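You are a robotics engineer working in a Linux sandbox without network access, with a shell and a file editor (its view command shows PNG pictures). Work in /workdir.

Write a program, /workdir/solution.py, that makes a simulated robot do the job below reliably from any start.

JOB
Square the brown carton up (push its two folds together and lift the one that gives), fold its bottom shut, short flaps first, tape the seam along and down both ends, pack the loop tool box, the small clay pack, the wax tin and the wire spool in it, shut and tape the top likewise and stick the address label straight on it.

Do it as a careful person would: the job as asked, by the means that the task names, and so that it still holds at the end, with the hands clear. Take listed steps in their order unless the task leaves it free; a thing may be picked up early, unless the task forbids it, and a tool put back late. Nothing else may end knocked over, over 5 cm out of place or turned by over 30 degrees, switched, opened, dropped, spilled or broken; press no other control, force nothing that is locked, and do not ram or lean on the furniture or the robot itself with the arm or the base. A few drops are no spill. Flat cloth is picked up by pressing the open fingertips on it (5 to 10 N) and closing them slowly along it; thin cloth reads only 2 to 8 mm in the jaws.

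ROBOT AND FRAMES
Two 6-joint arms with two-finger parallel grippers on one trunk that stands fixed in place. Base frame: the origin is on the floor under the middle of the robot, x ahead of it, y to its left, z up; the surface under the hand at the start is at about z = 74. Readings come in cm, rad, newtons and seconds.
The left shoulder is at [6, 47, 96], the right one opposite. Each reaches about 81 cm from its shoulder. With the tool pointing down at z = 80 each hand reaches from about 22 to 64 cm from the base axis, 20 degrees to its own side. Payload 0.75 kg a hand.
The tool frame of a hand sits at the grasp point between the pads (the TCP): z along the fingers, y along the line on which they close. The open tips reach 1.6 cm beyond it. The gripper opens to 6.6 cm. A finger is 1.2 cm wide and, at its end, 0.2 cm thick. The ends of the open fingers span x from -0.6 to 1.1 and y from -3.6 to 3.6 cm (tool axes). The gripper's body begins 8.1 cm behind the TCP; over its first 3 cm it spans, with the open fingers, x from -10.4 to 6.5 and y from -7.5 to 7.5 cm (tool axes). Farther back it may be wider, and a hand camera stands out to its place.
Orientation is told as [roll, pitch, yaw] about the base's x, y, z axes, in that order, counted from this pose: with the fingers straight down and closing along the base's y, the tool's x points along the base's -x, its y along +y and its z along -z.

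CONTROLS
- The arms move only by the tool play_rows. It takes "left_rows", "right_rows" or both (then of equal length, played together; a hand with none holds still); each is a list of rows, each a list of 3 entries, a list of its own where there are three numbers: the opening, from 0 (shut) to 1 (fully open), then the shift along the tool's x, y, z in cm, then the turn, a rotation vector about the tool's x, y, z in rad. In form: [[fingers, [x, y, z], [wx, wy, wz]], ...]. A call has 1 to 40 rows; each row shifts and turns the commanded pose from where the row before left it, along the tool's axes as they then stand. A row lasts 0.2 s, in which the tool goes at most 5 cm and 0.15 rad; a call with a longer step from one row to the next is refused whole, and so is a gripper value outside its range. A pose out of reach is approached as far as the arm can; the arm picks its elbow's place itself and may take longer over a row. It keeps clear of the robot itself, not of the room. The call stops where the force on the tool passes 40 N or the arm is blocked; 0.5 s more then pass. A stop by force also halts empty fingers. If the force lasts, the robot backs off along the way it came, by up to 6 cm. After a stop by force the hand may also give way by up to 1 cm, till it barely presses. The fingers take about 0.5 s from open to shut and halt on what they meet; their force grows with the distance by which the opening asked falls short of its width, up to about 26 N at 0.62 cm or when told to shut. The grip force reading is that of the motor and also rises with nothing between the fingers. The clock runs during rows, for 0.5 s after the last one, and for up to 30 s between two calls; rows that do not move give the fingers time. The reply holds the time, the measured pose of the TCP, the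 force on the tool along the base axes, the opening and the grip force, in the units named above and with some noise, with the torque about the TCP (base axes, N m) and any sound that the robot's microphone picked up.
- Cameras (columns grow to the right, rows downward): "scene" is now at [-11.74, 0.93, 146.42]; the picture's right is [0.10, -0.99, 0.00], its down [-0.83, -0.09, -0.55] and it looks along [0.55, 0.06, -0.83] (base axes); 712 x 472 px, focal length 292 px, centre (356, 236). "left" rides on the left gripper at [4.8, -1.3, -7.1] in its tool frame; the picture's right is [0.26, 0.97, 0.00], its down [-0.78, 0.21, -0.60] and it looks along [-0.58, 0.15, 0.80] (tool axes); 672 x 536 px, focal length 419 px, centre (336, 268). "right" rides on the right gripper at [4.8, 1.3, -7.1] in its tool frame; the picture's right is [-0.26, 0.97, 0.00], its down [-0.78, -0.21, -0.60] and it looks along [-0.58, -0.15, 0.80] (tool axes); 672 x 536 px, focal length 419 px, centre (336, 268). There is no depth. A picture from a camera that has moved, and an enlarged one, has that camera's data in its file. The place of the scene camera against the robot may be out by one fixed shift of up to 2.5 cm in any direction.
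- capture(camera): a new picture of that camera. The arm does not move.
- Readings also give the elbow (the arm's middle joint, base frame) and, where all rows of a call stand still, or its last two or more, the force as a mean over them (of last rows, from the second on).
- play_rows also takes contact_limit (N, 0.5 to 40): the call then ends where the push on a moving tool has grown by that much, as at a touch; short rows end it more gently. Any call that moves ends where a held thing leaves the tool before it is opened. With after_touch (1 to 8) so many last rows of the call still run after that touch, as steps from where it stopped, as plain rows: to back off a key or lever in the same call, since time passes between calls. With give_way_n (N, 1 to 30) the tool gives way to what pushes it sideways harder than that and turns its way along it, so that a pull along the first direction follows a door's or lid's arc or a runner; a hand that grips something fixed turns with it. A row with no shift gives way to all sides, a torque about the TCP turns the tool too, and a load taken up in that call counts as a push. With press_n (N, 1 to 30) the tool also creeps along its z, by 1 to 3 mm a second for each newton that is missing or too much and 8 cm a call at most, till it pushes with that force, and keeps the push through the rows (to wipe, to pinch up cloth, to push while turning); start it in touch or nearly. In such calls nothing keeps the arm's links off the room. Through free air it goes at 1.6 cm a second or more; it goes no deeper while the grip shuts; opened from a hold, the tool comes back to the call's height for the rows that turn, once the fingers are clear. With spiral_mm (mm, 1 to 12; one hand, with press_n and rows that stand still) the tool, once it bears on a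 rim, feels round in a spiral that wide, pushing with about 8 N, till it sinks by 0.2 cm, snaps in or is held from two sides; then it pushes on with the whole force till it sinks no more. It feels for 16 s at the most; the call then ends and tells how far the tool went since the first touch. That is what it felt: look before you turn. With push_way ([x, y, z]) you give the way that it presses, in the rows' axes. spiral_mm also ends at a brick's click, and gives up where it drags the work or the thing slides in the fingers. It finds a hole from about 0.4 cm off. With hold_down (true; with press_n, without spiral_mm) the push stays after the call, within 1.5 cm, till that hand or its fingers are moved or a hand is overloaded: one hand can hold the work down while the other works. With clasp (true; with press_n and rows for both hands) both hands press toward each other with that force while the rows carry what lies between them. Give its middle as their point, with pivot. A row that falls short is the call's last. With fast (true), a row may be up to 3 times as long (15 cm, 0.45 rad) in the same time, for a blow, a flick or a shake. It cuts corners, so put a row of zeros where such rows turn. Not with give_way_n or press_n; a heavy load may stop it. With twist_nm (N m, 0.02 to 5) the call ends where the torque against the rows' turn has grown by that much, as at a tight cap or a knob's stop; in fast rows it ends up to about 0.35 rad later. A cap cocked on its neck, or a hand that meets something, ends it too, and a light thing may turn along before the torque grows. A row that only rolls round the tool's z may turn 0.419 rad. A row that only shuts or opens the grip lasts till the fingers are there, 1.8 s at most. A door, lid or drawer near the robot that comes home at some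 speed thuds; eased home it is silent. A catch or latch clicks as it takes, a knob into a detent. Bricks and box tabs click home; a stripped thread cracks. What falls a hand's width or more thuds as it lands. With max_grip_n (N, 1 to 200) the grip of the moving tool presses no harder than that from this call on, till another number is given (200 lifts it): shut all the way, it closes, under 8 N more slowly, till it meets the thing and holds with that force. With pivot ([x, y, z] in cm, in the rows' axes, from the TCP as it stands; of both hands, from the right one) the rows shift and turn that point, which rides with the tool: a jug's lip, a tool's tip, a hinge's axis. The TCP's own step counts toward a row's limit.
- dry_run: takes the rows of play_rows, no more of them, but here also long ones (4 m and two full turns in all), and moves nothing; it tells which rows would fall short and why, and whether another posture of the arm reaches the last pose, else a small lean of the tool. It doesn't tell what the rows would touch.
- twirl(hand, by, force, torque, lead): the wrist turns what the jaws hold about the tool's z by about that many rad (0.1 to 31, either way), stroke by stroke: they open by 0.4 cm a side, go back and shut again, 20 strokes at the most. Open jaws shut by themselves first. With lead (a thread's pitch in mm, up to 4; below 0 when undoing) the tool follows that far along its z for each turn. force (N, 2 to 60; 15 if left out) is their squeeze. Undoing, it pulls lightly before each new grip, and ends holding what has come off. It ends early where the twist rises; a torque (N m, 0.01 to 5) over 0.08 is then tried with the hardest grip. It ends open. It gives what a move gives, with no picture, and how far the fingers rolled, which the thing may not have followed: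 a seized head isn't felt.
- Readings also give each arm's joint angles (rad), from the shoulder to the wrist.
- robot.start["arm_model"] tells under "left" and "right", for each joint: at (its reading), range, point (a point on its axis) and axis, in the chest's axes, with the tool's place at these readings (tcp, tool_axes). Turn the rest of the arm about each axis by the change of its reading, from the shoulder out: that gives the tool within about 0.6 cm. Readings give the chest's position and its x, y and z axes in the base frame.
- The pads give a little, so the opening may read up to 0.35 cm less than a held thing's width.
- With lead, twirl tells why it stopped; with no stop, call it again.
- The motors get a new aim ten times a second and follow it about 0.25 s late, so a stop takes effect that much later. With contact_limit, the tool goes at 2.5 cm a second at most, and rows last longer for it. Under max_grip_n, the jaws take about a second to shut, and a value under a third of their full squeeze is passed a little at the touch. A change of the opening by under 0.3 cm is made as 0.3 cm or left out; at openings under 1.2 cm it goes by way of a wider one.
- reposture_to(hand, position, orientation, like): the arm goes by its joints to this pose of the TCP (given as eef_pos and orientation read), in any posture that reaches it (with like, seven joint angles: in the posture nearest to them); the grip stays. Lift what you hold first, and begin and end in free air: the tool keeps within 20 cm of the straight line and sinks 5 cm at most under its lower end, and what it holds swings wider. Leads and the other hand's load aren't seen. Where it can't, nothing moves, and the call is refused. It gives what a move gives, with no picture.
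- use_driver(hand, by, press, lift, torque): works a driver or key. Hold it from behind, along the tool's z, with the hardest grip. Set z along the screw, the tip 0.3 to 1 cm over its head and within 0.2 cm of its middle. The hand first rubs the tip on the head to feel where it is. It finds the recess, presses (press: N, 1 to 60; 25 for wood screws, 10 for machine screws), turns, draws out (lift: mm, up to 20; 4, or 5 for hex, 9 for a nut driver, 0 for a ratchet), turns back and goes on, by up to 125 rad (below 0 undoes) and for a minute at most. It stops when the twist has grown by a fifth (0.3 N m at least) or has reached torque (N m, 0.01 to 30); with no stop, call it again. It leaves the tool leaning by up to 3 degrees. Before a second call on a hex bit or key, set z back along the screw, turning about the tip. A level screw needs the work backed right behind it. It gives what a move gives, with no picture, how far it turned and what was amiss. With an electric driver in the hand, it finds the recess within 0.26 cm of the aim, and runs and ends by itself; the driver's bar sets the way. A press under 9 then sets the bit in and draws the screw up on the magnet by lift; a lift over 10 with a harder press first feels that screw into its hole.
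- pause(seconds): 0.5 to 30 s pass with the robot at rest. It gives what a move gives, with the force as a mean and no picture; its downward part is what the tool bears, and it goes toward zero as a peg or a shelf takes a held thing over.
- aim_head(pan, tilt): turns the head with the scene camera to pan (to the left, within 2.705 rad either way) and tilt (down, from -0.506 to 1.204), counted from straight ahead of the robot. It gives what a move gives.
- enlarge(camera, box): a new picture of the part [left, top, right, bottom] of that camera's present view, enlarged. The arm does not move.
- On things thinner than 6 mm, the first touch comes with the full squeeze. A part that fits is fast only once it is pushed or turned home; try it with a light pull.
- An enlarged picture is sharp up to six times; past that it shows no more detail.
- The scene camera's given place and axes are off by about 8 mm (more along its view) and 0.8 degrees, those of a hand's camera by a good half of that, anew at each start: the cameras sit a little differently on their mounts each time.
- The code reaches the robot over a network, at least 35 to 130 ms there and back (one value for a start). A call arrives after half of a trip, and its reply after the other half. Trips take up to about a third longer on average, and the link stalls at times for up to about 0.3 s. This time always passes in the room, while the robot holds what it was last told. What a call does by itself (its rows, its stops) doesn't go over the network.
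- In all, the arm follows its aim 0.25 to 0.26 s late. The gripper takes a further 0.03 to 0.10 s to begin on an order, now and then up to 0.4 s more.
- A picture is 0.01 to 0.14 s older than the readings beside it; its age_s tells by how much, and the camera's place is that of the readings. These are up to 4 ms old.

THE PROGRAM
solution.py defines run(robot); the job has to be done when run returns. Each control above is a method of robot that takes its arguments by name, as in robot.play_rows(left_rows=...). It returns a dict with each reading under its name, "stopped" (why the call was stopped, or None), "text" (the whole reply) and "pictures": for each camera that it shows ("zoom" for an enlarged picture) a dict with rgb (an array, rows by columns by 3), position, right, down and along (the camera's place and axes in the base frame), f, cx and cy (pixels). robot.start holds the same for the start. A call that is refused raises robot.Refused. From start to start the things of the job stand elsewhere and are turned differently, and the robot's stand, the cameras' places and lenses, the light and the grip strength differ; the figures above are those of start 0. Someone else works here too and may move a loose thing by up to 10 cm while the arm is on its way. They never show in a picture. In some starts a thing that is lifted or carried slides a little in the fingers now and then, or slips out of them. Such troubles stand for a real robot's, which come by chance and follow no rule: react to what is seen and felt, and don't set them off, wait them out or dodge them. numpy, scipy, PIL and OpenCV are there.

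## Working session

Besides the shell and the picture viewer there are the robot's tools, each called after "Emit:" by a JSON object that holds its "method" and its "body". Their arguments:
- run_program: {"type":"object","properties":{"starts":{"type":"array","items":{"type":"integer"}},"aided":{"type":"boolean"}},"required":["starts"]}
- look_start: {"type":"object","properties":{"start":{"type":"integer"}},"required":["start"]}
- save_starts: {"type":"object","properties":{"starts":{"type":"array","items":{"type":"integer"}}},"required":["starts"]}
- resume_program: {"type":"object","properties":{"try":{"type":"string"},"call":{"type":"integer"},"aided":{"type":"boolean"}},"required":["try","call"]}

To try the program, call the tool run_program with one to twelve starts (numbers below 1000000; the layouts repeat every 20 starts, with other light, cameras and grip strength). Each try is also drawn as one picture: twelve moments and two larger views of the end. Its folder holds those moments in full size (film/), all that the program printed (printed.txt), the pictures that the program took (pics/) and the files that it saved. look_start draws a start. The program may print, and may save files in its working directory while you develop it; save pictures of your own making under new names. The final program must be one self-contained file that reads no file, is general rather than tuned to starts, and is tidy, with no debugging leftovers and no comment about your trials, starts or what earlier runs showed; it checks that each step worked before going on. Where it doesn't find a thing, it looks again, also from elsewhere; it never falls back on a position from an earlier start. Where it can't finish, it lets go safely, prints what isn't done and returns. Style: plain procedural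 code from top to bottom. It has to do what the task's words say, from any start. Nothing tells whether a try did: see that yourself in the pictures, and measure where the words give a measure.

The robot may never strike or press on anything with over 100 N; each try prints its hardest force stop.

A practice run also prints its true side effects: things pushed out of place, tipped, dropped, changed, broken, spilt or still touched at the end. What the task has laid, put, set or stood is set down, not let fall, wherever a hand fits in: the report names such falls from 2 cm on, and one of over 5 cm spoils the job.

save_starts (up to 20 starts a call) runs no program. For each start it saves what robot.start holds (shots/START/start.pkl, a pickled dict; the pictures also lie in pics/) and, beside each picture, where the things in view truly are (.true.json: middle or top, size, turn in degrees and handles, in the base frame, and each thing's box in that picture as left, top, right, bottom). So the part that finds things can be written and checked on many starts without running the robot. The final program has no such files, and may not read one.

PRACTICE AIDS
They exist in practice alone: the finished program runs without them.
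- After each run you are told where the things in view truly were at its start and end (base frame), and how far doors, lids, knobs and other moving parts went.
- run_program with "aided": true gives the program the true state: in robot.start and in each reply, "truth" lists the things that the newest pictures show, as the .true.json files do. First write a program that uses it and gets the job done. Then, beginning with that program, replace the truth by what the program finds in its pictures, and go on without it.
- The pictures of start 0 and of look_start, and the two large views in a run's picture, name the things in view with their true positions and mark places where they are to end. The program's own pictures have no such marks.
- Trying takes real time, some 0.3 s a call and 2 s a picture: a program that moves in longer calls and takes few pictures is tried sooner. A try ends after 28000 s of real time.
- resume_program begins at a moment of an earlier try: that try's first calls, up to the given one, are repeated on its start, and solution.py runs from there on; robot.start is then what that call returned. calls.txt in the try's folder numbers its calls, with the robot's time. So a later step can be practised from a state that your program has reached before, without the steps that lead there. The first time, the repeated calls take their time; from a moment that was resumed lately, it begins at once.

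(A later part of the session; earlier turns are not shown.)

```bash
cd /workdir && grep -n "GUN\b\|^ROLL\|def gun_pose\|def find_gun\|def clearance\|def others\|def beyond\|TUB" dev/vision.py dev/front.py | head -30; sed -n '/^def gun_pose/,/^def find_label/p' dev/vision.py | head -150; sed -n '/^def persist/,$p' dev/back.py
```

```text
dev/vision.py:329:TUB, FEEDER, LABEL = (11.8, 11.8, 5.9, 11.1), (12, 12, 0, 7.5), (11.4, 7.6, 0, 7.5)
dev/vision.py:338:def beyond(place, ahead, aside=0):
dev/vision.py:349:def clearance(points, names):
dev/vision.py:353:def others(*names):
dev/vision.py:429:    match, place = spot(shot, colours(shot)['yellow'], TUB, TABLE + TUB[3], centre, radius, hollow=1)
dev/vision.py:432:        S['things'][name] = (*place, *TUB)
dev/vision.py:446:ROLL, ROLL_SIZE = vec(-8.6, 2.6, -0.6), (10.5, 10.5, 5.25, 5.3)
dev/vision.py:447:GUN = (prism(ROLL[:2] + 5.25 * CIRCLE, -3, 1.8), prism(vec(3.95, -0.1) + CORNERS * vec(6.25, 1), -2.1, 0.9),
dev/vision.py:453:def gun_pose(place, raised=0, rolled=0):
dev/vision.py:456:    return vec(*(place[:2] - R[:2] @ ROLL), TABLE - (np.vstack(GUN) @ R[2]).min()), R
dev/vision.py:463:def find_gun(shots, centre, radius, stances=GUN_STANCES, yaws=range(-180, 180, 12)):
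dev/vision.py:467:        solids = [p + part @ R.T for part in GUN]
def gun_pose(place, raised=0, rolled=0):
    """The pose of the gun on the table with its roll over a place, its handle raised and its plate rolled off the table by some angles."""
    R = rz(place[2]) @ ry(raised) @ DOWN @ rx(rolled)
    return vec(*(place[:2] - R[:2] @ ROLL), TABLE - (np.vstack(GUN) @ R[2]).min()), R


def spot_roll(shot, centre, radius):
    return spot(shot, in_sight(shot, 'orange', ()), ROLL_SIZE, TABLE + 4, centre, radius)[1] * vec(1, 1, 0)


def find_gun(shots, centre, radius, stances=GUN_STANCES, yaws=range(-180, 180, 12)):
    """Fits the gun's orange roll, red handle and orange roller to some pictures, as far as its plate does not hide them."""
    def shown(state, parts=slice(3)):
        p, R = gun_pose(state[:3], *state[3:])
        solids = [p + part @ R.T for part in GUN]
        return np.array([covered(shot, orange, solids[parts], solids[3:] if (shot['pose'][0] - p) @ R[:, 2] > 2.3 else ())
                         for shot, orange in zip(shots, oranges)])

    def score(state):
        return shown(state)[:, 0] @ pixels * (0.97 if state[4] else 1)

    roll, oranges, fits = spot_roll(shots[0], centre, radius), [in_sight(shot, 'orange', ()) for shot in shots], []
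    pixels = [np.sum((roll + TABLE * UP - shot['pose'][0]) ** 2) / shot['f'] ** 2 for shot in shots]
    for raised, rolled in stances:
        guesses = [vec(*roll + step, raised, rolled) for step in product((-4, 0, 4), (-4, 0, 4), yaws)]
        fits += [climb(score, guess, vec(2, 2, 6, 8 * (rolled == 90), 0), 4) for guess in sorted(guesses, key=score)[-3:]]
    state, _ = max(fits, key=lambda fit: fit[1])
    match = min(shown(state, slice(k, k + 1))[:, 1].max() for k in (0, 1))
    if match > 0.25:
        S['gun'], S['gun stance'] = state[:3], tuple(state[3:])
        S['things'].update(roll=(*state[:3], *ROLL_SIZE[:3], 10.5 if state[4] == 90 else 5.3),
                           handle=(*beyond(state, -12.55, -2.7), 12.5, 2, 0, 4.4))
    DEBUG(None, 'gun', match, shots, fits)
    return match > 0.25


def handle_in_hand(shot):
    """From the outline of the held gun's red handle: its slant in the jaws, and the place of its near face's lower end."""
    r, g, b = np.moveaxis(cv2.GaussianBlur(shot['rgb'].astype(float), (0, 0), 0.8), 2, 0)
    red, rows, (p, R), sides = r - 2 * g + b, np.arange(160), shot['tool'], []
    _, labels, stats, _ = cv2.connectedComponentsWithStats(np.uint8(red > 0.25 * r + 5)[rows])
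    if stats[1:, cv2.CC_STAT_AREA].max(initial=0) < 8000:
        return None
    handle = labels == 1 + stats[1:, cv2.CC_STAT_AREA].argmax()
    for side, columns in ((1, handle.argmax(1)), (-1, red.shape[1] - 1 - handle[:, ::-1].argmax(1))):
        near = np.clip(columns[:, None] - side * np.arange(-3, 16), 1, red.shape[1] - 2)
        rise = np.maximum(side * (red[rows[:, None], near + 1] - red[rows[:, None], near - 1]), 0.01) ** 8
        sides.append(theilslopes((near * rise).sum(1) / rise.sum(1), rows, method='joint')[:2])
    rows = np.arange(160, len(red))
    middle = np.polyval(np.mean(sides, 0), rows)
    last = np.append(map_coordinates(red - 0.45 * r, [rows, middle], order=1)[:-1] < 0, True).argmax()
    facing, lens = R.T @ axes(shot['along'], x=shot['right']), R.T @ (shot['position'] - p)

    def ray(column, row):
        return facing @ vec(column - shot['cx'], row - shot['cy'], shot['f'])

    planes = [unit(np.cross(ray(start, 0), ray(start + 100 * slope, 100))) for slope, start in sides]
    along, between, end = np.cross(*planes), planes[0] - planes[1], ray(middle[last], rows[last])
    slant = np.degrees(np.arctan(along[2] / along[0]))
    return slant, ry(slant) @ (lens + 2.3 * end / abs(end @ between))


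# ---------------------------------------------------------------- the opened carton
# Its state is its place, its skew and the angles of the four upper flaps, counted inward from upright.

HALF_LENGTH, HALF_WIDTH = 11.15, 7.65
X, Y, YAW, SKEW, NEAR, FAR, LEFT_END, RIGHT_END = range(8)
HALF_RIM = np.array([(1, t, 1, 0) for t in np.linspace(-0.9, 0.9, 7)] + [(t, 1, 0, 1) for t in np.linspace(-0.94, 0.94, 18)])
RIM = np.vstack([HALF_RIM, -HALF_RIM])


def carton_panels(state, stance):
    """Middle and half sides of each wall and flap. The carton is 'lying', 'on flaps' or 'on bottom'."""
    c, s = cos_sin(state[SKEW])
    along, across, panels = vec(0, 1, 0), vec(c, s, 0), []
    sides = ((-HALF_WIDTH * across, along, NEAR), (HALF_WIDTH * across, -along, FAR),
             (HALF_LENGTH * along, across, LEFT_END), (-HALF_LENGTH * along, -across, RIGHT_END))
    for middle, way, flap in sides:
        half, high = (HALF_LENGTH, WALL / 2) if flap in (NEAR, FAR) else (HALF_WIDTH, SHORT_WALL / 2)
        panels.append((middle, half * way, high * UP))
        for k, angle in ((1, state[flap]), (-1, 90 * (stance == 'on bottom'))):
            c, s = cos_sin(angle)
            reach = FLAP / 2 * (k * c * UP + s * vec(way[1], -way[0], 0))
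            panels.append((middle + k * high * UP + reach, (half - 0.35) * way, reach))
    height = {'lying': HALF_WIDTH * across[0] + 0.2, 'on flaps': WALL / 2 + FLAP, 'on bottom': WALL / 2 + 0.2}[stance]
    panels = np.array(panels) @ (rz(state[YAW]) @ ry(-90 * (stance == 'lying'))).T
    panels[:, 0] += vec(state[X], state[Y], TABLE + height)
    return panels


def carton_corners(state, stance):
    panels = carton_panels(state, stance)
    return panels[:, :1] + CORNERS @ panels[:, 1:]


def carton_edges(shot, panels):
    """Image points and outward normals of the panels' outlines, where no other panel hides them."""
    eye, middle, sides = shot['pose'][0], panels[:, 0], panels[:, 1:]
    units = sides / np.linalg.norm(sides, axis=2, keepdims=True)
    normal = np.cross(units[:, 0], units[:, 1])
    points, out, along = middle[:, None] + RIM[:, :2] @ sides, RIM[:, 2:] @ units, RIM[:, :1:-1] @ units
    sideways = np.cross(along, points - eye)
    sideways *= np.sign((sideways * out).sum(2, keepdims=True))
    points = points + BOARD / 2 * normal[:, None] * np.sign((sideways * normal[:, None]).sum(2, keepdims=True))
    rays = points.reshape(-1, 3) - eye
    t = ((middle - eye) * normal).sum(1) / (rays @ normal.T + 1e-9)
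    hits = eye + t[..., None] * rays[:, None] - middle
    inside = (np.abs(np.einsum('npk,pak->npa', hits, units)) < np.linalg.norm(sides, axis=2) + 0.1).all(2)
    own = np.repeat(np.eye(len(panels), dtype=bool), len(RIM), axis=0)
    seen = ~(inside & (t < 0.997) & ~own).any(1)
    uv = project(shot, eye + rays[seen])
    tangent = project(shot, eye + rays[seen] + 0.1 * along.reshape(-1, 3)[seen]) - uv
    return uv, tangent[:, ::-1] * vec(-1, 1) / np.linalg.norm(tangent, axis=1, keepdims=True)


def fit_carton(shot, guess, stance, free):
    """The state that best fits the carton's outline and edges, the share of those edges that show, and how brown it is."""
    brown, shades = colours(shot)['brown'], colours(shot)['shades']
    near_card = cv2.dilate((brown > 0.5).astype(np.float32), np.ones((7, 7)))[..., None]
    pixel = np.linalg.norm(vec(guess[X], guess[Y], 85) - shot['pose'][0]) / shot['f']

    def slopes(blur):
        return (np.dstack(np.gradient(cv2.GaussianBlur(shades, (0, 0), blur), axis=(1, 0))) * 2.5 * blur * near_card).astype(np.float32)

    def outline(state):
        return covered(shot, brown, carton_corners(state, stance))

    def edges(state, slope):
        uv, normal = carton_edges(shot, carton_panels(state, stance))
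        g = cv2.remap(slope, (uv - 0.5).astype(np.float32)[None], None, cv2.INTER_LINEAR)[0].reshape(-1, 2, 2)
        step = np.linalg.norm((g * normal[..., None]).sum(1), axis=1)
        return step / (step + 0.15)

    def score(state, slope):
        return (edges(state, slope) - 0.25).sum() + 1.5 * pixel ** 2 * outline(state)[0]

    index, rough, fine = np.arange(8), slopes(3), slopes(1.5)
    steps = vec(1, 1, 3, 3, 8, 8, 8, 8) * np.isin(index, free)
    state = climb(lambda x: outline(x)[0], guess, 3 * steps * (index < (4 if stance == 'lying' else 3)), 2)[0]
    for _ in range(2):
        for flap in index[NEAR:][steps[NEAR:] > 0]:
            options = [np.where(index == flap, angle, state) for angle in range(-48, 103, 5)]
            state = max(options, key=lambda x: score(x, rough) - 0.1 * abs(x[flap] - guess[flap]))
        state = climb(lambda x: score(x, rough), state, steps / 2, 1)[0]
    state = climb(lambda x: score(x, fine), state, steps / 4, 2)[0]
    return state, edges(state, fine).mean(), outline(state)[1]


def shows_tape(shot, points, across):
    """Whether the card is clearly more orange at each of some points than to both sides of it."""
def persist(robot, what, step, tries):
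    """Repeats a step till its check passes."""
    for S['attempt'] in range(tries):
        try:
            if step(robot):
                return True
        except (Mishap, robot.Refused) as trouble:
            print(f'While trying to {what}: {trouble}')
            DEBUG(robot, 'mishap', trouble)
            recover(robot)
    return False


def shutting(end):
    return [(f"fold the {end}'s short flaps", fold_short_flaps, 3), (f"fold the {end}'s long flaps", fold_long_flaps, 3),
            (f'tape the {end}', tape_seam, 7)]


TIDY = ('leave the tape gun lying in its place', tidy_gun, 7)
STEPS = [('calibrate on the flat carton', get_bearings, 6), ('find the things', survey, 2), ('make room', make_room, 12),
         ('square the carton up', square_up, 9), ('stand it up', stand_up, 3), *shutting('bottom'), TIDY, ('turn it over', turn_over, 6),
         ('spread its long flaps', spread_flaps, 3), *[(f'pack the {name}', partial(pack, name=name), 6) for name in PACKING],
         *shutting('top'), ('put the label on', put_label_on, 4), ('rub it down, straight', rub_label_down, 2), TIDY]


def run(robot):
    begin(robot)
    for k, step in enumerate(STEPS):
        if not persist(robot, *step):
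            print('Not done:', '; '.join(what for what, _, _ in STEPS[k:]))
            return
    print('The carton is packed, taped and labelled.')
```

```bash
cd /workdir && ls runs | tail -30; ls runs/14[3-6]*/pics; sed -n 360,400p runs/142_start255/calls.txt | cut -c1-200; cat runs/142_start255/printed.txt
```

```text
138_start208
138_start211
139_start220
139_start221
139_start223
139_start225
139_start226
139_start228
139_start230
139_start234
139_start236
139_start237
139_start238
139_start239
142_start236
142_start242
142_start244
142_start247
142_start248
142_start249
142_start251
142_start253
142_start255
142_start272
142_start278
142_start279
143_start255
144_start255
145_start255
146_start255
runs/143_start255/pics:
427_zoom.json
427_zoom.png
428_right.json
428_right.png

runs/144_start255/pics:
429_zoom.json
429_zoom.png
430_right.json
430_right.png

runs/145_start255/pics:
434_zoom.json
434_zoom.png
435_right.json
435_right.png

runs/146_start255/pics:
436_zoom.json
436_zoom.png
437_right.json
437_right.png
360 753.7 s pause
361 753.8 s capture
362 758.8 s play_rows
363 759.6 s play_rows
364 760.5 s play_rows
365 760.5 s enlarge
366 763.0 s play_rows
367 764.1 s pause
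368 764.2 s capture
369 766.7 s play_rows
370 772.2 s play_rows
371 774.8 s play_rows
372 776.2 s play_rows
373 778.0 s play_rows
374 780.2 s play_rows
375 784.2 s play_rows
376 785.0 s play_rows
377 793.3 s play_rows
378 794.7 s play_rows
379 796.1 s play_rows
380 797.6 s play_rows
381 799.3 s play_rows
382 800.9 s play_rows
383 801.8 s reposture_to
384 802.6 s reposture_to
385 804.6 s play_rows
386 806.1 s play_rows
387 807.5 s play_rows
388 808.9 s play_rows
389 810.3 s play_rows
390 811.9 s play_rows
391 813.7 s play_rows
392 815.8 s play_rows
393 817.4 s play_rows
394 820.8 s play_rows
395 822.2 s play_rows
396 823.0 s reposture_to
397 823.9 s reposture_to
398 825.1 s play_rows
399 826.3 s play_rows
400 827.1 s play_rows
While trying to tape the bottom: the tape gun is not in the right hand
While trying to leave the tape gun lying in its place: stopped in row 6 (right hand): the arm was blocked; the commanded pose is now the measured one
While trying to pack the loop tool box: the loop tool box has been moved
While trying to tape the top: the tape gun has slid in the jaws
The carton is packed, taped and labelled.
```

```bash
cd /workdir && python3 mont.py v/a.png 4 0.6 runs/142_start255/pics/413_zoom.png runs/142_start255/pics/416_right.png runs/143_start255/pics/427_zoom.png runs/143_start255/pics/428_right.png runs/144_start255/pics/429_zoom.png runs/144_start255/pics/430_right.png runs/145_start255/pics/434_zoom.png runs/145_start255/pics/435_right.png runs/146_start255/pics/436_zoom.png runs/146_start255/pics/437_right.png; sed -n 446,452p dev/vision.py; sed -n 326,358p dev/vision.py; sed -n '/^def recover/,/^def persist/p' dev/back.py; python3 /tmp/g1.py
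```

```text
ROLL, ROLL_SIZE = vec(-8.6, 2.6, -0.6), (10.5, 10.5, 5.25, 5.3)
GUN = (prism(ROLL[:2] + 5.25 * CIRCLE, -3, 1.8), prism(vec(3.95, -0.1) + CORNERS * vec(6.25, 1), -2.1, 0.9),
       prism([(-12, -1.5), (-18.5, -1.9), (-19.7, -3.2), (-18.5, -4.4)], -3, 1.8),
       prism([(-0.8, -1.5), (-0.8, 4.2), (-11.5, 4.2), (-19.7, -2.5), (-18.5, -4)], 2.1, 2.3))
GUN_STANCES = ((0, 0), (0, 180), (-21, 90), (15, 90), (49, 90), (186, 90))



ITEMS = {'loop tool box': ((13, 3.8, 0, 2.4), 'green', 0), 'clay pack': ((9, 4.5, 0, 3.2), 'cream', 0),
         'wire spool': ((4.8, 4.8, 2.4, 3.4), 'blue', 3.1), 'wax tin': ((5.1, 5.1, 2.55, 2.6), 'red', 0)}
TUB, FEEDER, LABEL = (11.8, 11.8, 5.9, 11.1), (12, 12, 0, 7.5), (11.4, 7.6, 0, 7.5)
CORNERS = np.array([(a, b) for a in (-1, 1) for b in (-1, 1)])
CIRCLE = np.array(cos_sin(np.arange(0, 360, 15))).T


def placed(points, place):
    return points @ rz(place[2]).T + vec(*place[:2], TABLE)


def beyond(place, ahead, aside=0):
    return vec(*place[:3]) + rz(place[2]) @ vec(ahead, aside, 0)


def beside(points, thing):
    """How far points lie outside a thing's footprint."""
    x, y, yaw, length, wide, rounding = thing[:6]
    local = np.abs((points[..., :2] - vec(x, y)) @ rz(yaw)[:2, :2]) - vec(length, wide) / 2 + rounding
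    return np.linalg.norm(np.maximum(local, 0), axis=-1) + np.minimum(local.max(-1), 0) - rounding


def clearance(points, names):
    return min(np.maximum(beside(points, S['things'][name]), points[:, 2] - TABLE - S['things'][name][6]).min() for name in names)


def others(*names):
    return [name for name in S['things'] if name not in names]


def prism(outline, low, high):
    return np.vstack([np.c_[outline, np.full(len(outline), z)] for z in (low, high)])
def recover(robot):
    """Puts down what the hands hold and takes them clear, the right one first."""
    for hand, action in product(HANDS[::-1], (put_down, get_clear)):
        for _ in range(3):
            for each in HANDS:
                anchor(robot, each)
                rest(each)
            with suppress(Mishap, robot.Refused):
                action(robot, hand)
                break


def persist(robot, what, step, tries):
True [ 31.  -46.8 115.9] (np.float64(0.0), np.float64(180.0)) (np.float64(38.90625633739144), np.float64(-56.863536015037354), np.float64(115.875), 12.5, 2, 0, 4.4)
(2.5, 1, 15, 0) 1.98
(2.5, -1, 0, 15) 1.92
(2.5, 1, 15, -15) 1.76
(2.5, 1, 15, 15) 1.76
[ 33.5 -57.9  94.5] [-0.4  0.9 -0.3] [ 0.1 -0.2 -1. ] [-0.2 -0.2  2.2 -0.2  1.   1. ]
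[ 33.5 -57.9  76.5] [-0.4  0.9 -0.3] [ 0.1 -0.2 -1. ] [-0.2  0.3  2.5 -0.7  0.3  1.5]
[ 33.5 -57.9  84.5] [-0.4  0.9 -0.3] [ 0.1 -0.2 -1. ] [-0.2 -0.   2.4 -0.4  0.6  1.2]
[ 33.5 -57.9 101.5] [-0.4  0.9  0. ] [-0. -0. -1.] [-0.4 -0.2  1.9  0.   1.4  0.7]
[ 44.7 -49.8 101.3] [-0.8 -0.1 -0.6] [ 0.6  0.1 -0.8] [-0.1 -0.3  2.2  0.3  0.6 -0.4]
[ 44.7 -49.8  97.3] [-0.8 -0.1 -0.6] [ 0.6  0.1 -0.8] [-0.1 -0.2  2.3  0.4  0.4 -0.5]
[ 42.  -50.   95.3] [-0.8 -0.1 -0.5] [ 0.5  0.  -0.8] [-0.2 -0.2  2.3  0.3  0.5 -0.4]
[ 39.5 -50.2  92.8] [-0.9 -0.1 -0.4] [ 0.4  0.  -0.9] [-0.2 -0.2  2.3  0.2  0.6 -0.4]
[ 37.6 -50.4  89. ] [-1.  -0.1 -0.3] [ 0.3  0.  -1. ] [-0.2 -0.1  2.4  0.1  0.6 -0.3]
[ 36.2 -50.5  83.5] [-1.  -0.1 -0.2] [ 0.2  0.  -1. ] [-0.1  0.   2.4  0.1  0.6 -0.3]
[ 35.7 -50.6  76.8] [-1.  -0.1  0. ] [ 0.  0. -1.] [-0.1  0.3  2.3  0.   0.5 -0.2]
[ 35.7 -50.6  90.8] [-1.  -0.1  0. ] [ 0.  0. -1.] [-0.1 -0.1  2.2  0.   1.  -0.2]
  swing [ 33.5 -57.9 101.5] [-0.4  0.9  0. ] [-0.  0. -1.]
  swing [ 35.2 -56.9 101. ] [-0.6  0.8 -0. ] [ 0.1  0.  -1. ]
  swing [ 36.9 -55.8 100.6] [-0.7  0.7 -0.1] [ 0.2  0.  -1. ]
  swing [ 38.5 -54.8 100.4] [-0.8  0.6 -0.2] [ 0.3  0.  -1. ]
  swing [ 40.  -53.7 100.3] [-0.8  0.5 -0.3] [ 0.3  0.  -0.9]
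  swing [ 41.4 -52.7 100.4] [-0.9  0.3 -0.4] [ 0.4  0.  -0.9]
  swing [ 42.6 -51.6 100.6] [-0.9  0.2 -0.5] [ 0.5  0.  -0.9]
  swing [ 43.7 -50.7 100.9] [-0.8  0.1 -0.6] [ 0.6  0.1 -0.8]
  swing [ 44.7 -49.8 101.3] [-0.8 -0.1 -0.6] [ 0.6  0.1 -0.8]
```

View /workdir/v/a.png

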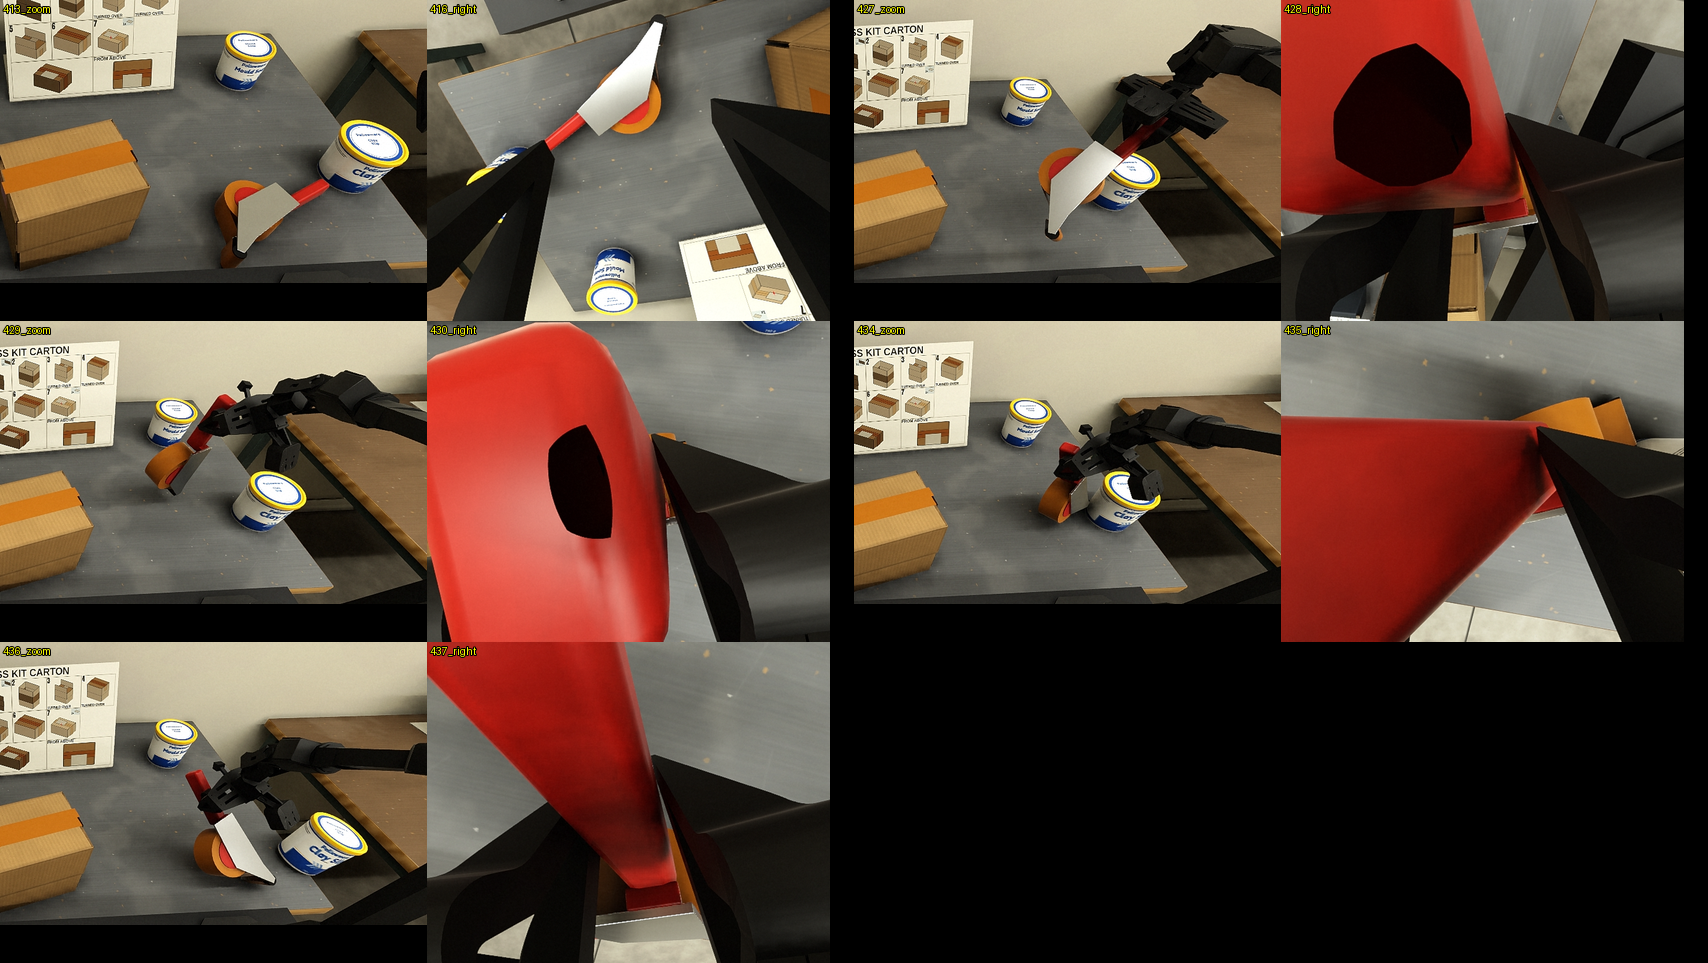

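```bash
cd /workdir && grep -l "dropped" runs/*/log.txt | head -40; grep -h "note replace" runs/*/log.txt | wc -l; sed -n '/^def put_down/,/^def recover/p' dev/back.py; sed -n '/^def tape_seam/,$p' dev/job.py; ls v/*.py; cat dev/dbg.py | head -60
```

```text
runs/125_start0/log.txt
runs/125_start12/log.txt
runs/125_start13/log.txt
runs/125_start3/log.txt
runs/125_start5/log.txt
runs/125_start7/log.txt
runs/125_start9/log.txt
runs/126_start12/log.txt
runs/126_start13/log.txt
runs/126_start15/log.txt
runs/126_start2/log.txt
runs/126_start3/log.txt
runs/126_start7/log.txt
runs/126_start9/log.txt
runs/127_start0/log.txt
runs/127_start15/log.txt
runs/127_start3/log.txt
runs/127_start4/log.txt
runs/127_start41/log.txt
runs/127_start7/log.txt
runs/127_start9/log.txt
106
def put_down(robot, hand):
    held = S[hand]['holds']
    if held == 'tape gun':
        lift_gun(robot, box_at(S['carton']))
        return_gun(robot)
    elif held == "gun's handle":
        lay_gun(robot)
    elif held == 'label':
        shift(robot, hand, 8 * UP)
        lay_label(robot)
    elif held in ITEMS:
        set_down(robot, held, *S['grasp'], 20)


def get_clear(robot, hand):
    hold(hand, None)
    grip(robot, hand, max(0.6, min(1, (width(hand) + 1) / 6.6)), 3, max_grip_n=200)
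    if pose(hand)[0][2] < 104:
        withdraw(robot, hand, 5, 1)
        shift(robot, hand, max(0, 102 - S[hand]['aim'][0][2]) * UP)
    park(robot, hand)


def recover(robot):
def tape_seam(robot):
    """Runs the gun over the carton, each time a little to another side; done when the tape is seen all the way."""
    taped = taped_parts(robot) if S['attempt'] else [False] * 3
    if all(taped):
        S['carton'][NEAR:] = 90
        return True
    if not any(tidy_gun(robot) for _ in range(4)):
        return False
    hold_seam(robot, bring_to_station(robot, NEAR, FAR))
    S['carton'][NEAR:] = 90
    box = _, u, w = check_carton(robot)
    track = moved(box, ASIDE[S['attempt'] % 3] / 2)
    take_gun(robot)
    if taped[2]:
        bring_roller(robot, track, (-3.2, 4.2, -20), 1.7)
    else:
        tape_right_wall(robot, track)
    track = set_roller_down(robot, track)
    roll(robot, track, 2, 9)
    lift_left_hand(robot, 5 * u)
    hold_far_flap(robot, box)
    roll(robot, track, 9, SEAM - 0.5)
    tape_left_wall(robot, track)
    lift_gun(robot, track)
    lift_left_hand(robot, w)
    park(robot, 'left')
    return_gun(robot)
    return False


def DEBUG(robot, *a, **k): pass
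v/checks.py
v/lh.py
v/snd.py
v/stub.py
v/tt.py
v/ver.py
import pickle,json,os,sys,traceback
import numpy as np
from vision import *
np.set_printoptions(precision=2,suppress=True,linewidth=200)
def force(h): return np.array(S['read'][h+'_contact_force'])
class Counter:
    def __init__(s,robot,n=0): s._r=robot; s.n=n; s.start=robot.start; s.Refused=robot.Refused
    def __getattr__(s,name):
        f=getattr(s._r,name)
        def g(**k):
            s.n+=1
            try: r=f(**k)
            except s.Refused as e: log(f'  [{s.n}] REFUSED',name,str(e)[:150]); raise
            if 'truth' in r: T.clear(); T.update({t['name']:t for t in r['truth']}); TT.update(T)
            if r.get('stopped'): log(f'  [{s.n}] STOP',r['stopped'][:150])
            extra=[l for l in r['text'].split('\n') if l and not l.startswith(('left_','right_','time_s','chest','head pan','right joints','left joints','stopped','stops so','taken')) and 'times; it has' not in l and 'the force is the mean' not in l]
            if extra and name!='dry_run': log(f'  [{s.n}] TEXT',extra)
            if name=='play_rows':
                REC.append((s.n,S.get('step'),*[(tip(h),S[h]['aim'][0]+S[h]['aim'][1]@TIP,np.array(r[h+'_contact_force']),r[h+'_width']) for h in HANDS if not note(r) is None]))
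            return r
        return g
T={}; TT={}; REC=[]
_log=[None]
def log(*a):
    if _log[0] is None: _log[0]=open('log.txt','w')
    print(*a,file=_log[0],flush=True)
def st(tag,*hands):
    for h in hands or HANDS:
        p,R=pose(h); a=S[h]['aim']
        log(tag,h[0],'tip',tip(h).round(1),'e',(p-a[0]).round(1),'er',np.degrees(rotvec(R@a[1].T)).round(0),'F',force(h).round(0),'w',width(h),'q',joints(h).round(1))
def keep(p,name):
    os.makedirs('s',exist_ok=True)
    cv2.imwrite(f's/{name}.png',p['rgb'][:,:,::-1]); pickle.dump(({k:v for k,v in p.items() if k!='rgb'},dict(T),{k:S.get(k) for k in ('carton','stance','things','station')}),open(f's/{name}.pkl','wb'))
def fetch(f):
    p,t,*s=pickle.load(open(f[:-4]+'.pkl','rb')); p['rgb']=cv2.imread(f)[:,:,::-1].copy(); p['T']=t; p['S']=s and s[0]; return p
```

```bash
cd /workdir && grep -h -B1 "note replace" runs/12[6-9]*/log.txt runs/13*/log.txt | grep -v "^--" | paste - - | cut -c1-190 | tail -70; grep "==" runs/127_start3/log.txt | head -20; grep -h "lay \[" runs/127_start3/log.txt | head -30
```

```text
[258] gun 0.71 2 [  41.1  -35.9 -129. ] next 0.55 err [ 1.   0.6 -0.1] -130.0 90	[258] note replace 2.5 1 15 -35 -2.2
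[271] gun 0.73 1 [  43.9  -41.1 -132. ] next 0.39 err [ 1.4  0.1 -0.3] -136.0 176	[271] note replace 6 1 0 0 2.4
[336] gun 0.73 2 [ 54.6 -36.6  71.2] next 0.79	[336] note replace 2.5 -1 -15 35 1.5
[364] gun 0.79 0 [ 57.6 -49.9 -26.2] next 0.69	[364] note replace 6 1 0 0 2.4
[429] gun 0.88 2 [ 50.8 -37.6  77.6] next 0.8 err [ 1.   0.3 -0.1] 78.0 90	[429] note replace 2.5 -1 -15 35 1.5
[486] gun 0.90 2 [ 50.5 -40.   80.2] next 0.79 err [ 1.2  0.4 -0.1] 81.0 90	[486] note replace 6 1 15 -35 0.4
[512] gun 0.68 0 [ 37.5 -43.9 -91.5] next 0.8 err [ 1.   0.5 -0. ] -93.0 0	[512] note replace 2.5 1 -15 0 1.7
[209] gun 0.80 0 [ 57.8 -37.9 123.4] next 0.7	[209] note replace 6 -1 -30 0 0.6
[274] gun 0.90 2 [ 45.  -42.2 100.5] next 0.81 err [ 1.2  0.1 -0.1] 100.0 90	[274] note replace 2.5 -1 -15 35 1.5
[334] gun 0.89 2 [ 46.8 -41.8  94.5] next 0.8 err [ 1.3  0.1 -0.1] 95.0 90	[334] note replace 2.5 -1 -15 35 1.5
[391] gun 0.86 2 [ 47.  -48.4  77.6] next 0.83 err [ 1.1  0.1 -0.1] 78.0 90	[391] note replace 6 1 15 -35 -0.1
[421] gun 0.91 2 [ 46.2 -52.2  85.5] next 0.92 err [ 1.5 -0.6 -2.4] 78.0 90	[421] note replace 2.5 1 0 -35 -0.3
[445] gun 0.81 2 [ 45.8 -56.8  61.5] next 0.79 err [ 1.2  0.  -0.1] 61.0 90	[445] note replace 2.5 1 0 -35 -3.6
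[455] gun 0.79 2 [ 44.4 -58.8  64.5] next 0.8 err [ 1.2  0.  -0.1] 65.0 90	[455] note replace 6 -1 0 0 -4.2
[465] gun 0.85 2 [ 43.2 -61.   67.5] next 0.84 err [ 1.2 -0.1 -0.1] 67.0 90	[465] note replace 6 -1 0 35 -2.6
[478] gun 0.86 2 [ 42.2 -63.4  66.8] next 0.85 err [ 1.2 -0.1 -0.1] 67.0 90	[478] note replace 6 -1 -30 35 -0.7
[506] gun 0.35 2 [ 46.1 -50.4  20.6] next 0.92 err [ 4.7  1.5 -0.1] 26.0 90	[506] note replace 6 1 0 -35 1.8
[217] gun 0.88 2 [ 55.2 -45.2  55.5] next 0.83 err [ 0.4 -0.3 -0.1] 56.0 90	[217] note replace 6 1 0 -35 1.8
[246] gun 0.87 0 [ 46.5 -53.5 -53.6] next 0.64 err [ 0.4  0.  -0. ] -53.0 0	[246] note replace 6 1 0 0 2.4
[307] gun 0.89 2 [ 51.  -36.2  82.9] next 0.83 err [ 0.6 -0.2 -0.1] 83.0 90	[307] note replace 6 1 0 -35 1.8
[333] gun 0.89 2 [ 54.4 -43.9 -83.2] next 0.42 err [ 0.6  0.2 -0.1] -84.0 90	[333] note replace 2.5 1 0 -35 0.1
[360] gun 0.87 0 [  47.4  -54.8 -112.5] next 0.77 err [ 0.5  0.3 -0. ] -113.0 0	[360] note replace 6 1 0 0 2.4
[423] gun 0.87 2 [ 58.8 -44.4  81. ] next 0.84	[423] note replace 6 1 15 -35 0.4
[451] gun 0.82 0 [ 43.  -47.4 -99.8] next 0.77 err [ 0.4  0.2 -0. ] -101.0 0	[451] note replace 6 1 -15 0 2.2
[511] gun 0.92 2 [ 53.8 -36.8 102.8] next 0.81	[511] note replace 6 1 0 -35 1.8
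[537] gun 0.89 0 [ 48.5 -52.9 -82.1] next 0.74 err [ 0.4  0.1 -0. ] -83.0 0	[537] note replace 6 1 0 0 2.4
[215] gun 0.90 2 [ 50.8 -45.8  69. ] next 0.83 err [ 0.   0.1 -0.1] 69.0 90	[215] note replace 6 1 15 -35 0.4
[241] gun 0.47 2 [ 48.  -45.  -70.1] next 0.61 err [ 0.8 -0.6 -0.1] -71.0 90	[241] note replace 2.5 -1 -15 35 1.2
[267] gun 0.51 4 [ 51.6 -52.  -34.9] next 0.98 err [ 2.2 -0.4 -4.5] -29.0 90	[267] note replace 6 -1 -15 35 0.1
[301] gun 0.47 0 [ 57.  -56.1 105. ] next 0.87 err [ 6.2 -4.6 -5.8] -11.0 90	[301] note replace 2.5 1 -15 0 1.2
[336] gun 0.48 0 [ 56.9 -56.  105. ] next 0.87 err [ 6.  -4.5 -5.8] -11.0 90	[336] note replace 2.5 1 -15 0 1.5
[365] gun 0.33 4 [ 53.2 -54.5  -9.8] next 0.96 err [ 3.9 -0.1 -4.5] -11.0 90	[365] note replace 6 -1 -15 35 0.1
[394] gun 0.84 3 [ 51.1 -54.   -9.4] next 0.99 err [-1.6  0.9  1.5] -10.0 90	[394] note replace 6 -1 0 35 1.8
[229] gun 0.89 2 [ 45.  -40.4  91.5] next 0.78 err [ 0.5 -0.4 -0.1] 92.0 90	[229] note replace 6 1 15 -35 0.4
[259] gun 0.89 2 [ 45.5 -39.2 -76.5] next 0.71 err [ 0.6  0.1 -0.1] -77.0 90	[259] note replace 2.5 -1 0 35 -1.4
[275] gun 0.85 2 [ 45.9 -38.8 -73.1] next 0.71 err [ 0.5  0.1 -0.1] -74.0 90	[275] note replace 2.5 -1 0 35 -1.7
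[290] gun 0.84 2 [ 45.8 -38.1 -72.4] next 0.72 err [ 0.5  0.1 -0.1] -73.0 90	[290] note replace 2.5 -1 0 35 -2.4
[303] gun 0.81 2 [ 48.2 -45.6 -80.2] next 0.85 err [ 1.8 -2.3 -2.9] -71.0 90	[303] note replace 2.5 -1 -15 35 1.5
[331] gun 0.87 2 [ 47.  -37.5 -70.9] next 0.72 err [ 0.7  0.1 -0.1] -71.0 90	[331] note replace 2.5 -1 0 35 -2.7
[345] gun 0.89 2 [ 46.5 -36.5 -74.2] next 0.7 err [ 0.5  0.3 -0.1] -75.0 90	[345] note replace 2.5 -1 15 35 -2.8
[225] gun 0.91 2 [ 43.1 -40.4 103.1] next 0.79 err [ 0.4  0.1 -0.1] 103.0 90	[225] note replace 2.5 -1 -15 35 0.7
[250] gun 0.64 4 [  47.5  -41.4 -178.5] next 0.96 err [ 6.9  0.3 -0.7] 2.0 90	[250] note replace 6 -1 0 35 0.8
[274] gun 0.65 4 [  48.6  -41.2 -178.9] next 0.99 err [ 6.7  0.3 -0.7] 2.0 90	[274] note replace 6 -1 0 35 0.9
[298] gun 0.64 4 [  49.8  -40.8 -177.8] next 0.99 err [ 6.5  0.4 -0.7] 3.0 90	[298] note replace 6 -1 0 35 0.6
[322] gun 0.34 4 [  50.2  -40.1 -175.9] next 0.99 err [ 5.8  0.6 -0.7] 3.0 90	[322] note replace 6 -1 0 35 0.3
[348] gun 0.34 4 [  51.4  -40.  -177.4] next 0.98 err [ 5.8  0.6 -0.7] 4.0 90	[348] note replace 6 -1 0 35 0.7
[373] gun 0.35 4 [  52.2  -40.  -175.1] next 0.97 err [ 5.9  0.8 -0.7] 5.0 90	[373] note replace 2.5 1 15 -35 0.6
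[300] gun 0.84 [-21.  90.] [ 52.  -32.2  63.4] next 0.65	[300] note replace 2.5 1 15 0 1.5
[465] gun 0.86 [-21.  90.] [ 48.4 -35.2 108.4] next 0.68 err [-0.2  0.2 -0.1] 108.0 90	[465] note replace 2.5 1 0 0 0.8
[532] gun 0.80 [0. 0.] [ 58.8 -41.5 105. ] next 0.72	[532] note replace 2.5 1 -15 0 1.3
[327] gun 0.51 [  0. 180.] [ 40.1 -51.5 124.9] next -0.3 err [ 1.3 -0.1 -0.3] 125.0 176	[327] note replace 2.5 1 15 0 0.1
[352] gun 0.71 [  0. 180.] [  27.5  -51.8 -157.5] next 0.26 err [ 1.4 -0.  -0.3] -160.0 176	[352] note replace 6 1 0 0 2.4
[500] gun 0.89 [0. 0.] [ 53.4 -54.1  33. ] next 0.6 err [ 0.9  0.2 -0. ] 33.0 0	[500] note replace 2.5 -1 -15 0 0.5
[559] gun 0.84 [-20.  90.] [ 50.  -42.9  80.6] next 0.62 err [ 1.   0.1 -0. ] 81.0 90	[559] note replace 2.5 1 15 0 2.0
[281] gun 0.87 [-20.  90.] [ 54.  -46.2  74.2] next 0.65 err [ 0.   0.5 -0. ] 74.0 90	[281] note replace 2.5 1 0 0 0.9
[445] gun 0.85 [-22.  90.] [ 47.9 -45.6  57. ] next 0.69 err [-0.   0.4  0.1] 56.0 90	[445] note replace 2.5 1 15 0 2.0
[519] gun 0.70 [  0. 180.] [ 45.5 -36.   87.8] next -0.63 err [ 0.5  0.4 -0.4] 89.0 174	[519] note replace 6 1 0 0 2.4
[301] gun 0.87 [-20.  90.] [ 54.9 -43.2  78. ] next 0.62 err [ 0.2  0.3 -0. ] 78.0 90	[301] note replace 2.5 1 15 0 2.0
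[460] gun 0.87 [-21.  90.] [ 44.5 -41.6 121.1] next 0.63 err [ 0.4  0.3 -0.1] 121.0 90	[460] note replace 6 1 15 0 2.1
[531] gun 0.88 [-20.  90.] [ 50.8 -45.   66. ] next 0.68 err [ 0.3  0.2 -0. ] 66.0 90	[531] note replace 2.5 1 15 0 1.2
[314] gun 0.89 [-21.  90.] [ 54.2 -41.   69. ] next 0.69 err [ 0.1  0.2 -0.1] 69.0 90	[314] note replace 2.5 1 15 0 1.9
[631] gun 0.90 [-21.  90.] [ 55.4 -43.8  77.6] next 0.64 err [ 0.3  0.3 -0.1] 77.0 90	[631] note replace 2.5 1 15 0 1.9
[702] gun 0.88 [-21.  90.] [ 49.  -42.9  63.4] next 0.72 err [ 0.3  0.2 -0.1] 64.0 90	[702] note replace 2.5 1 15 0 1.9
[360] gun 0.88 [-20.  90.] [ 41.  -39.4  89.6] next 0.63 err [ 0.4 -0.2 -0. ] 90.0 90	[360] note replace 2.5 1 15 0 1.6
[535] gun 0.87 [-20.  90.] [ 49.1 -39.4  73.9] next 0.69 err [ 0.3 -0.3 -0. ] 74.0 90	[535] note replace 2.5 1 15 0 2.0
[605] gun 0.86 [-20.  90.] [ 47.8 -39.   68.2] next 0.72 err [ 0.4 -0.2 -0. ] 69.0 90	[605] note replace 2.5 1 15 0 2.0
[293] gun 0.86 [-21.  90.] [ 47.  -38.8  55.5] next 0.71 err [ 0.3  0.  -0.1] 56.0 90	[293] note replace 2.5 1 15 0 2.0
[461] gun 0.88 [-21.  90.] [ 40. -38.  81.] next 0.66 err [ 0.5  0.  -0.1] 81.0 90	[461] note replace 2.5 1 15 0 2.0
[530] gun 0.85 [0. 0.] [ 45.4 -56.1  15. ] next 0.54 err [ 0.3  0.2 -0. ] 15.0 0	[530] note replace 6 1 15 0 0.8
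[771] gun 0.75 [-22.  90.] [ 46.5 -24.5  60. ] next 0.67	[771] note replace 2.5 1 15 0 2.0
== done 0 calibrate on the flat carton tries 1 call 71 t 152.2
== done 1 find the things tries 1 call 83 t 163.5 gun [48.4, -48.3] 5.0
== done 2 make room tries 2 call 108 t 206.4
== done 3 square the carton up tries 3 call 150 t 315.9
== done 4 stand it up tries 1 call 168 t 353.4
== done 5 fold the bottom's short flaps tries 1 call 213 t 466.9
== done 6 fold the bottom's long flaps tries 1 call 249 t 564.1
== done 7 drop tries 1 call 274 t 603.5 gun [52.9, -50.6] 74.0
== done 8 leave the tape gun lying in its place tries 2 call 319 t 665.6
== done 9 tape the bottom tries 2 call 410 t 844.4
== done 10 drop tries 1 call 438 t 886.1
== done 11 leave the tape gun lying in its place tries 2 call 483 t 946.7
== done 12 drop tries 1 call 508 t 986.6
== done 13 leave the tape gun lying in its place tries 2 call 544 t 1053.8
   lay [ 52. -39.  96.] e [-0.2  0.1 -0.6] F [-0.  0. -1.] 3.36
   lay [ 49. -39.  93.] e [-0.1  0.1 -0.2] F [0. 0. 0.] 3.39
   lay [ 47. -39.  90.] e [0.3 0.1 0.4] F [-3. -1. 15.] 3.36
   lay [ 44. -39.  88.] e [0.1 0.3 0.3] F [-2.  0.  8.] 3.39
   lay [ 42. -40.  85.] e [-0.1  0.2  0.1] F [-6. -1.  4.] 3.39
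   lay [ 40. -40.  82.] e [0.1 0.1 0.1] F [-5. -0.  1.] 3.39
   lay [ 41. -42.  82.] e [ 0.1  0.  -0.1] F [-3. -1.  2.] 3.36
   lay [ 41. -43.  82.] e [ 0.1 -0.1 -0. ] F [-4.  1. -1.] 3.36
   lay [ 41. -45.  81.] e [ 0.1 -0.1 -0. ] F [-4.  2. -0.] 3.36
   lay [ 41. -47.  80.] e [ 0.1 -0.1 -0.1] F [-4.  2.  2.] 3.36
   lay [ 52. -39.  96.] e [-0.4 -0.  -0.5] F [ 1. -0. -1.] 3.36
   lay [ 49. -39.  93.] e [-0.2  0.1 -0.1] F [ 1. -0.  0.] 3.39
   lay [ 46. -39.  90.] e [-0.1  0.1  0.2] F [ 0. -1.  4.] 3.36
   lay [ 44. -40.  88.] e [0.1 0.1 0.4] F [-3.  0.  7.] 3.39
   lay [ 42. -40.  85.] e [0.  0.2 0.3] F [-6. -2.  4.] 3.39
   lay [ 40. -40.  82.] e [-0.1  0.1  0.2] F [-6. -0.  1.] 3.39
   lay [ 41. -42.  82.] e [0.1 0.1 0.1] F [-1.  0.  0.] 3.36
   lay [ 41. -43.  82.] e [-0.  0. -0.] F [-5.  0. -1.] 3.36
   lay [ 41. -45.  82.] e [-0.1 -0.   0. ] F [-4.  1.  1.] 3.36
   lay [ 41. -47.  80.] e [-0.   0.   0.1] F [-4.  2.  1.] 3.36
   lay [ 49. -49. 100.] e [-0.3 -0.1 -0.5] F [-0. -1. -1.] 2.17
   lay [ 46. -50.  99.] e [ 0.  -0.1  0.5] F [ 3. -0.  3.] 2.17
   lay [ 43. -50.  96.] e [ 0.  -0.1  0.9] F [-0.  0.  4.] 2.17
   lay [ 40. -50.  91.] e [-0.2 -0.  -0.1] F [-1.  0.  2.] 2.17
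   lay [ 38. -50.  85.] e [-0.1 -0.  -0. ] F [1. 0. 2.] 2.17
   lay [ 38. -50.  78.] e [ 0.3 -0.   0.8] F [-12.  -0.  23.] 2.17
```

```bash
cd /workdir && for r in 143 144 145 146; do ls runs/${r}_start255; cat runs/${r}_start255/printed.txt; done; cat runs/145_start255/pics/435_right.json; sed -n '/^def survey/,/^def /p' dev/front.py; sed -n '/^def close_up/,/^def /p' dev/vision.py; sed -n '/^def take/,/^def /p' dev/vision.py
```

```text
calls.txt
film
film.png
pics
printed.txt
solution.py
calls.txt
film
film.png
pics
printed.txt
solution.py
calls.txt
film
film.png
pics
printed.txt
solution.py
calls.txt
film
film.png
pics
printed.txt
solution.py
{"position": [43.15, -51.72, 100.88], "right": [0.296, -0.9548, 0.0257], "down": [-0.9239, -0.2794, 0.2616], "along": [-0.2425, -0.1012, -0.9649], "f": 419.3, "cx": 336.0, "cy": 268.0, "age_s": 0.04}def survey(robot):
    look_for_gun(robot)
    S['gun home'] = S['gun']
    find_tub(close_up(robot, vec(46, -68, TABLE + 6), 20), 'right tub', (46, -69), 14)
    look_for_label(robot)
    shot = close_up(robot, vec(45, 25, TABLE), 29)
    find_tub(shot, 'left tub', (46, 45), 14)
    for name in ITEMS:
        if not find_item(shot, name, (43, 21), 23):
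            look_for_item(robot, name)
    plan_room()
    return True


# ---------------------------------------------------------------- picking the items
# The style of a grasp is the tool's lean along the item, its tilt across it and how far from the middle it grips.

USUAL = (16, 0, 0)


def in_hand(place, lean, tilt, slide):
def close_up(robot, centre, radius):
    """An enlarged picture of the scene camera round a point."""
    whole = S['overview']
    u, v = project(whole, centre)
    r = radius * whole['f'] / ((centre - whole['pose'][0]) @ whole['pose'][1][:, 2])
    rows, columns = whole['rgb'].shape[:2]
    box = np.clip([u - 1.5 * r, v - r, u + 1.5 * r, v + r], 0, [columns, rows, columns, rows])
    return take(robot, 'scene', [int(b) for b in box])


def plan_view(shot, image, z, centre, radius):
def take(robot, camera, box=None):
    if camera in HANDS:
        note(robot.pause(seconds=0.5))
    if box is None:
        shot = dict(note(robot.capture(camera=camera))['pictures'][camera])
    else:
        shot = dict(note(robot.enlarge(camera=camera, box=box))['pictures']['zoom'])
    if camera in HANDS:
        shot.update(tool=read_pose(camera), joints=read_joints(camera))
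    shot.update(camera=camera, pose=camera_pose(camera, shot))
    return shot


def project(shot, points, at=None):
```

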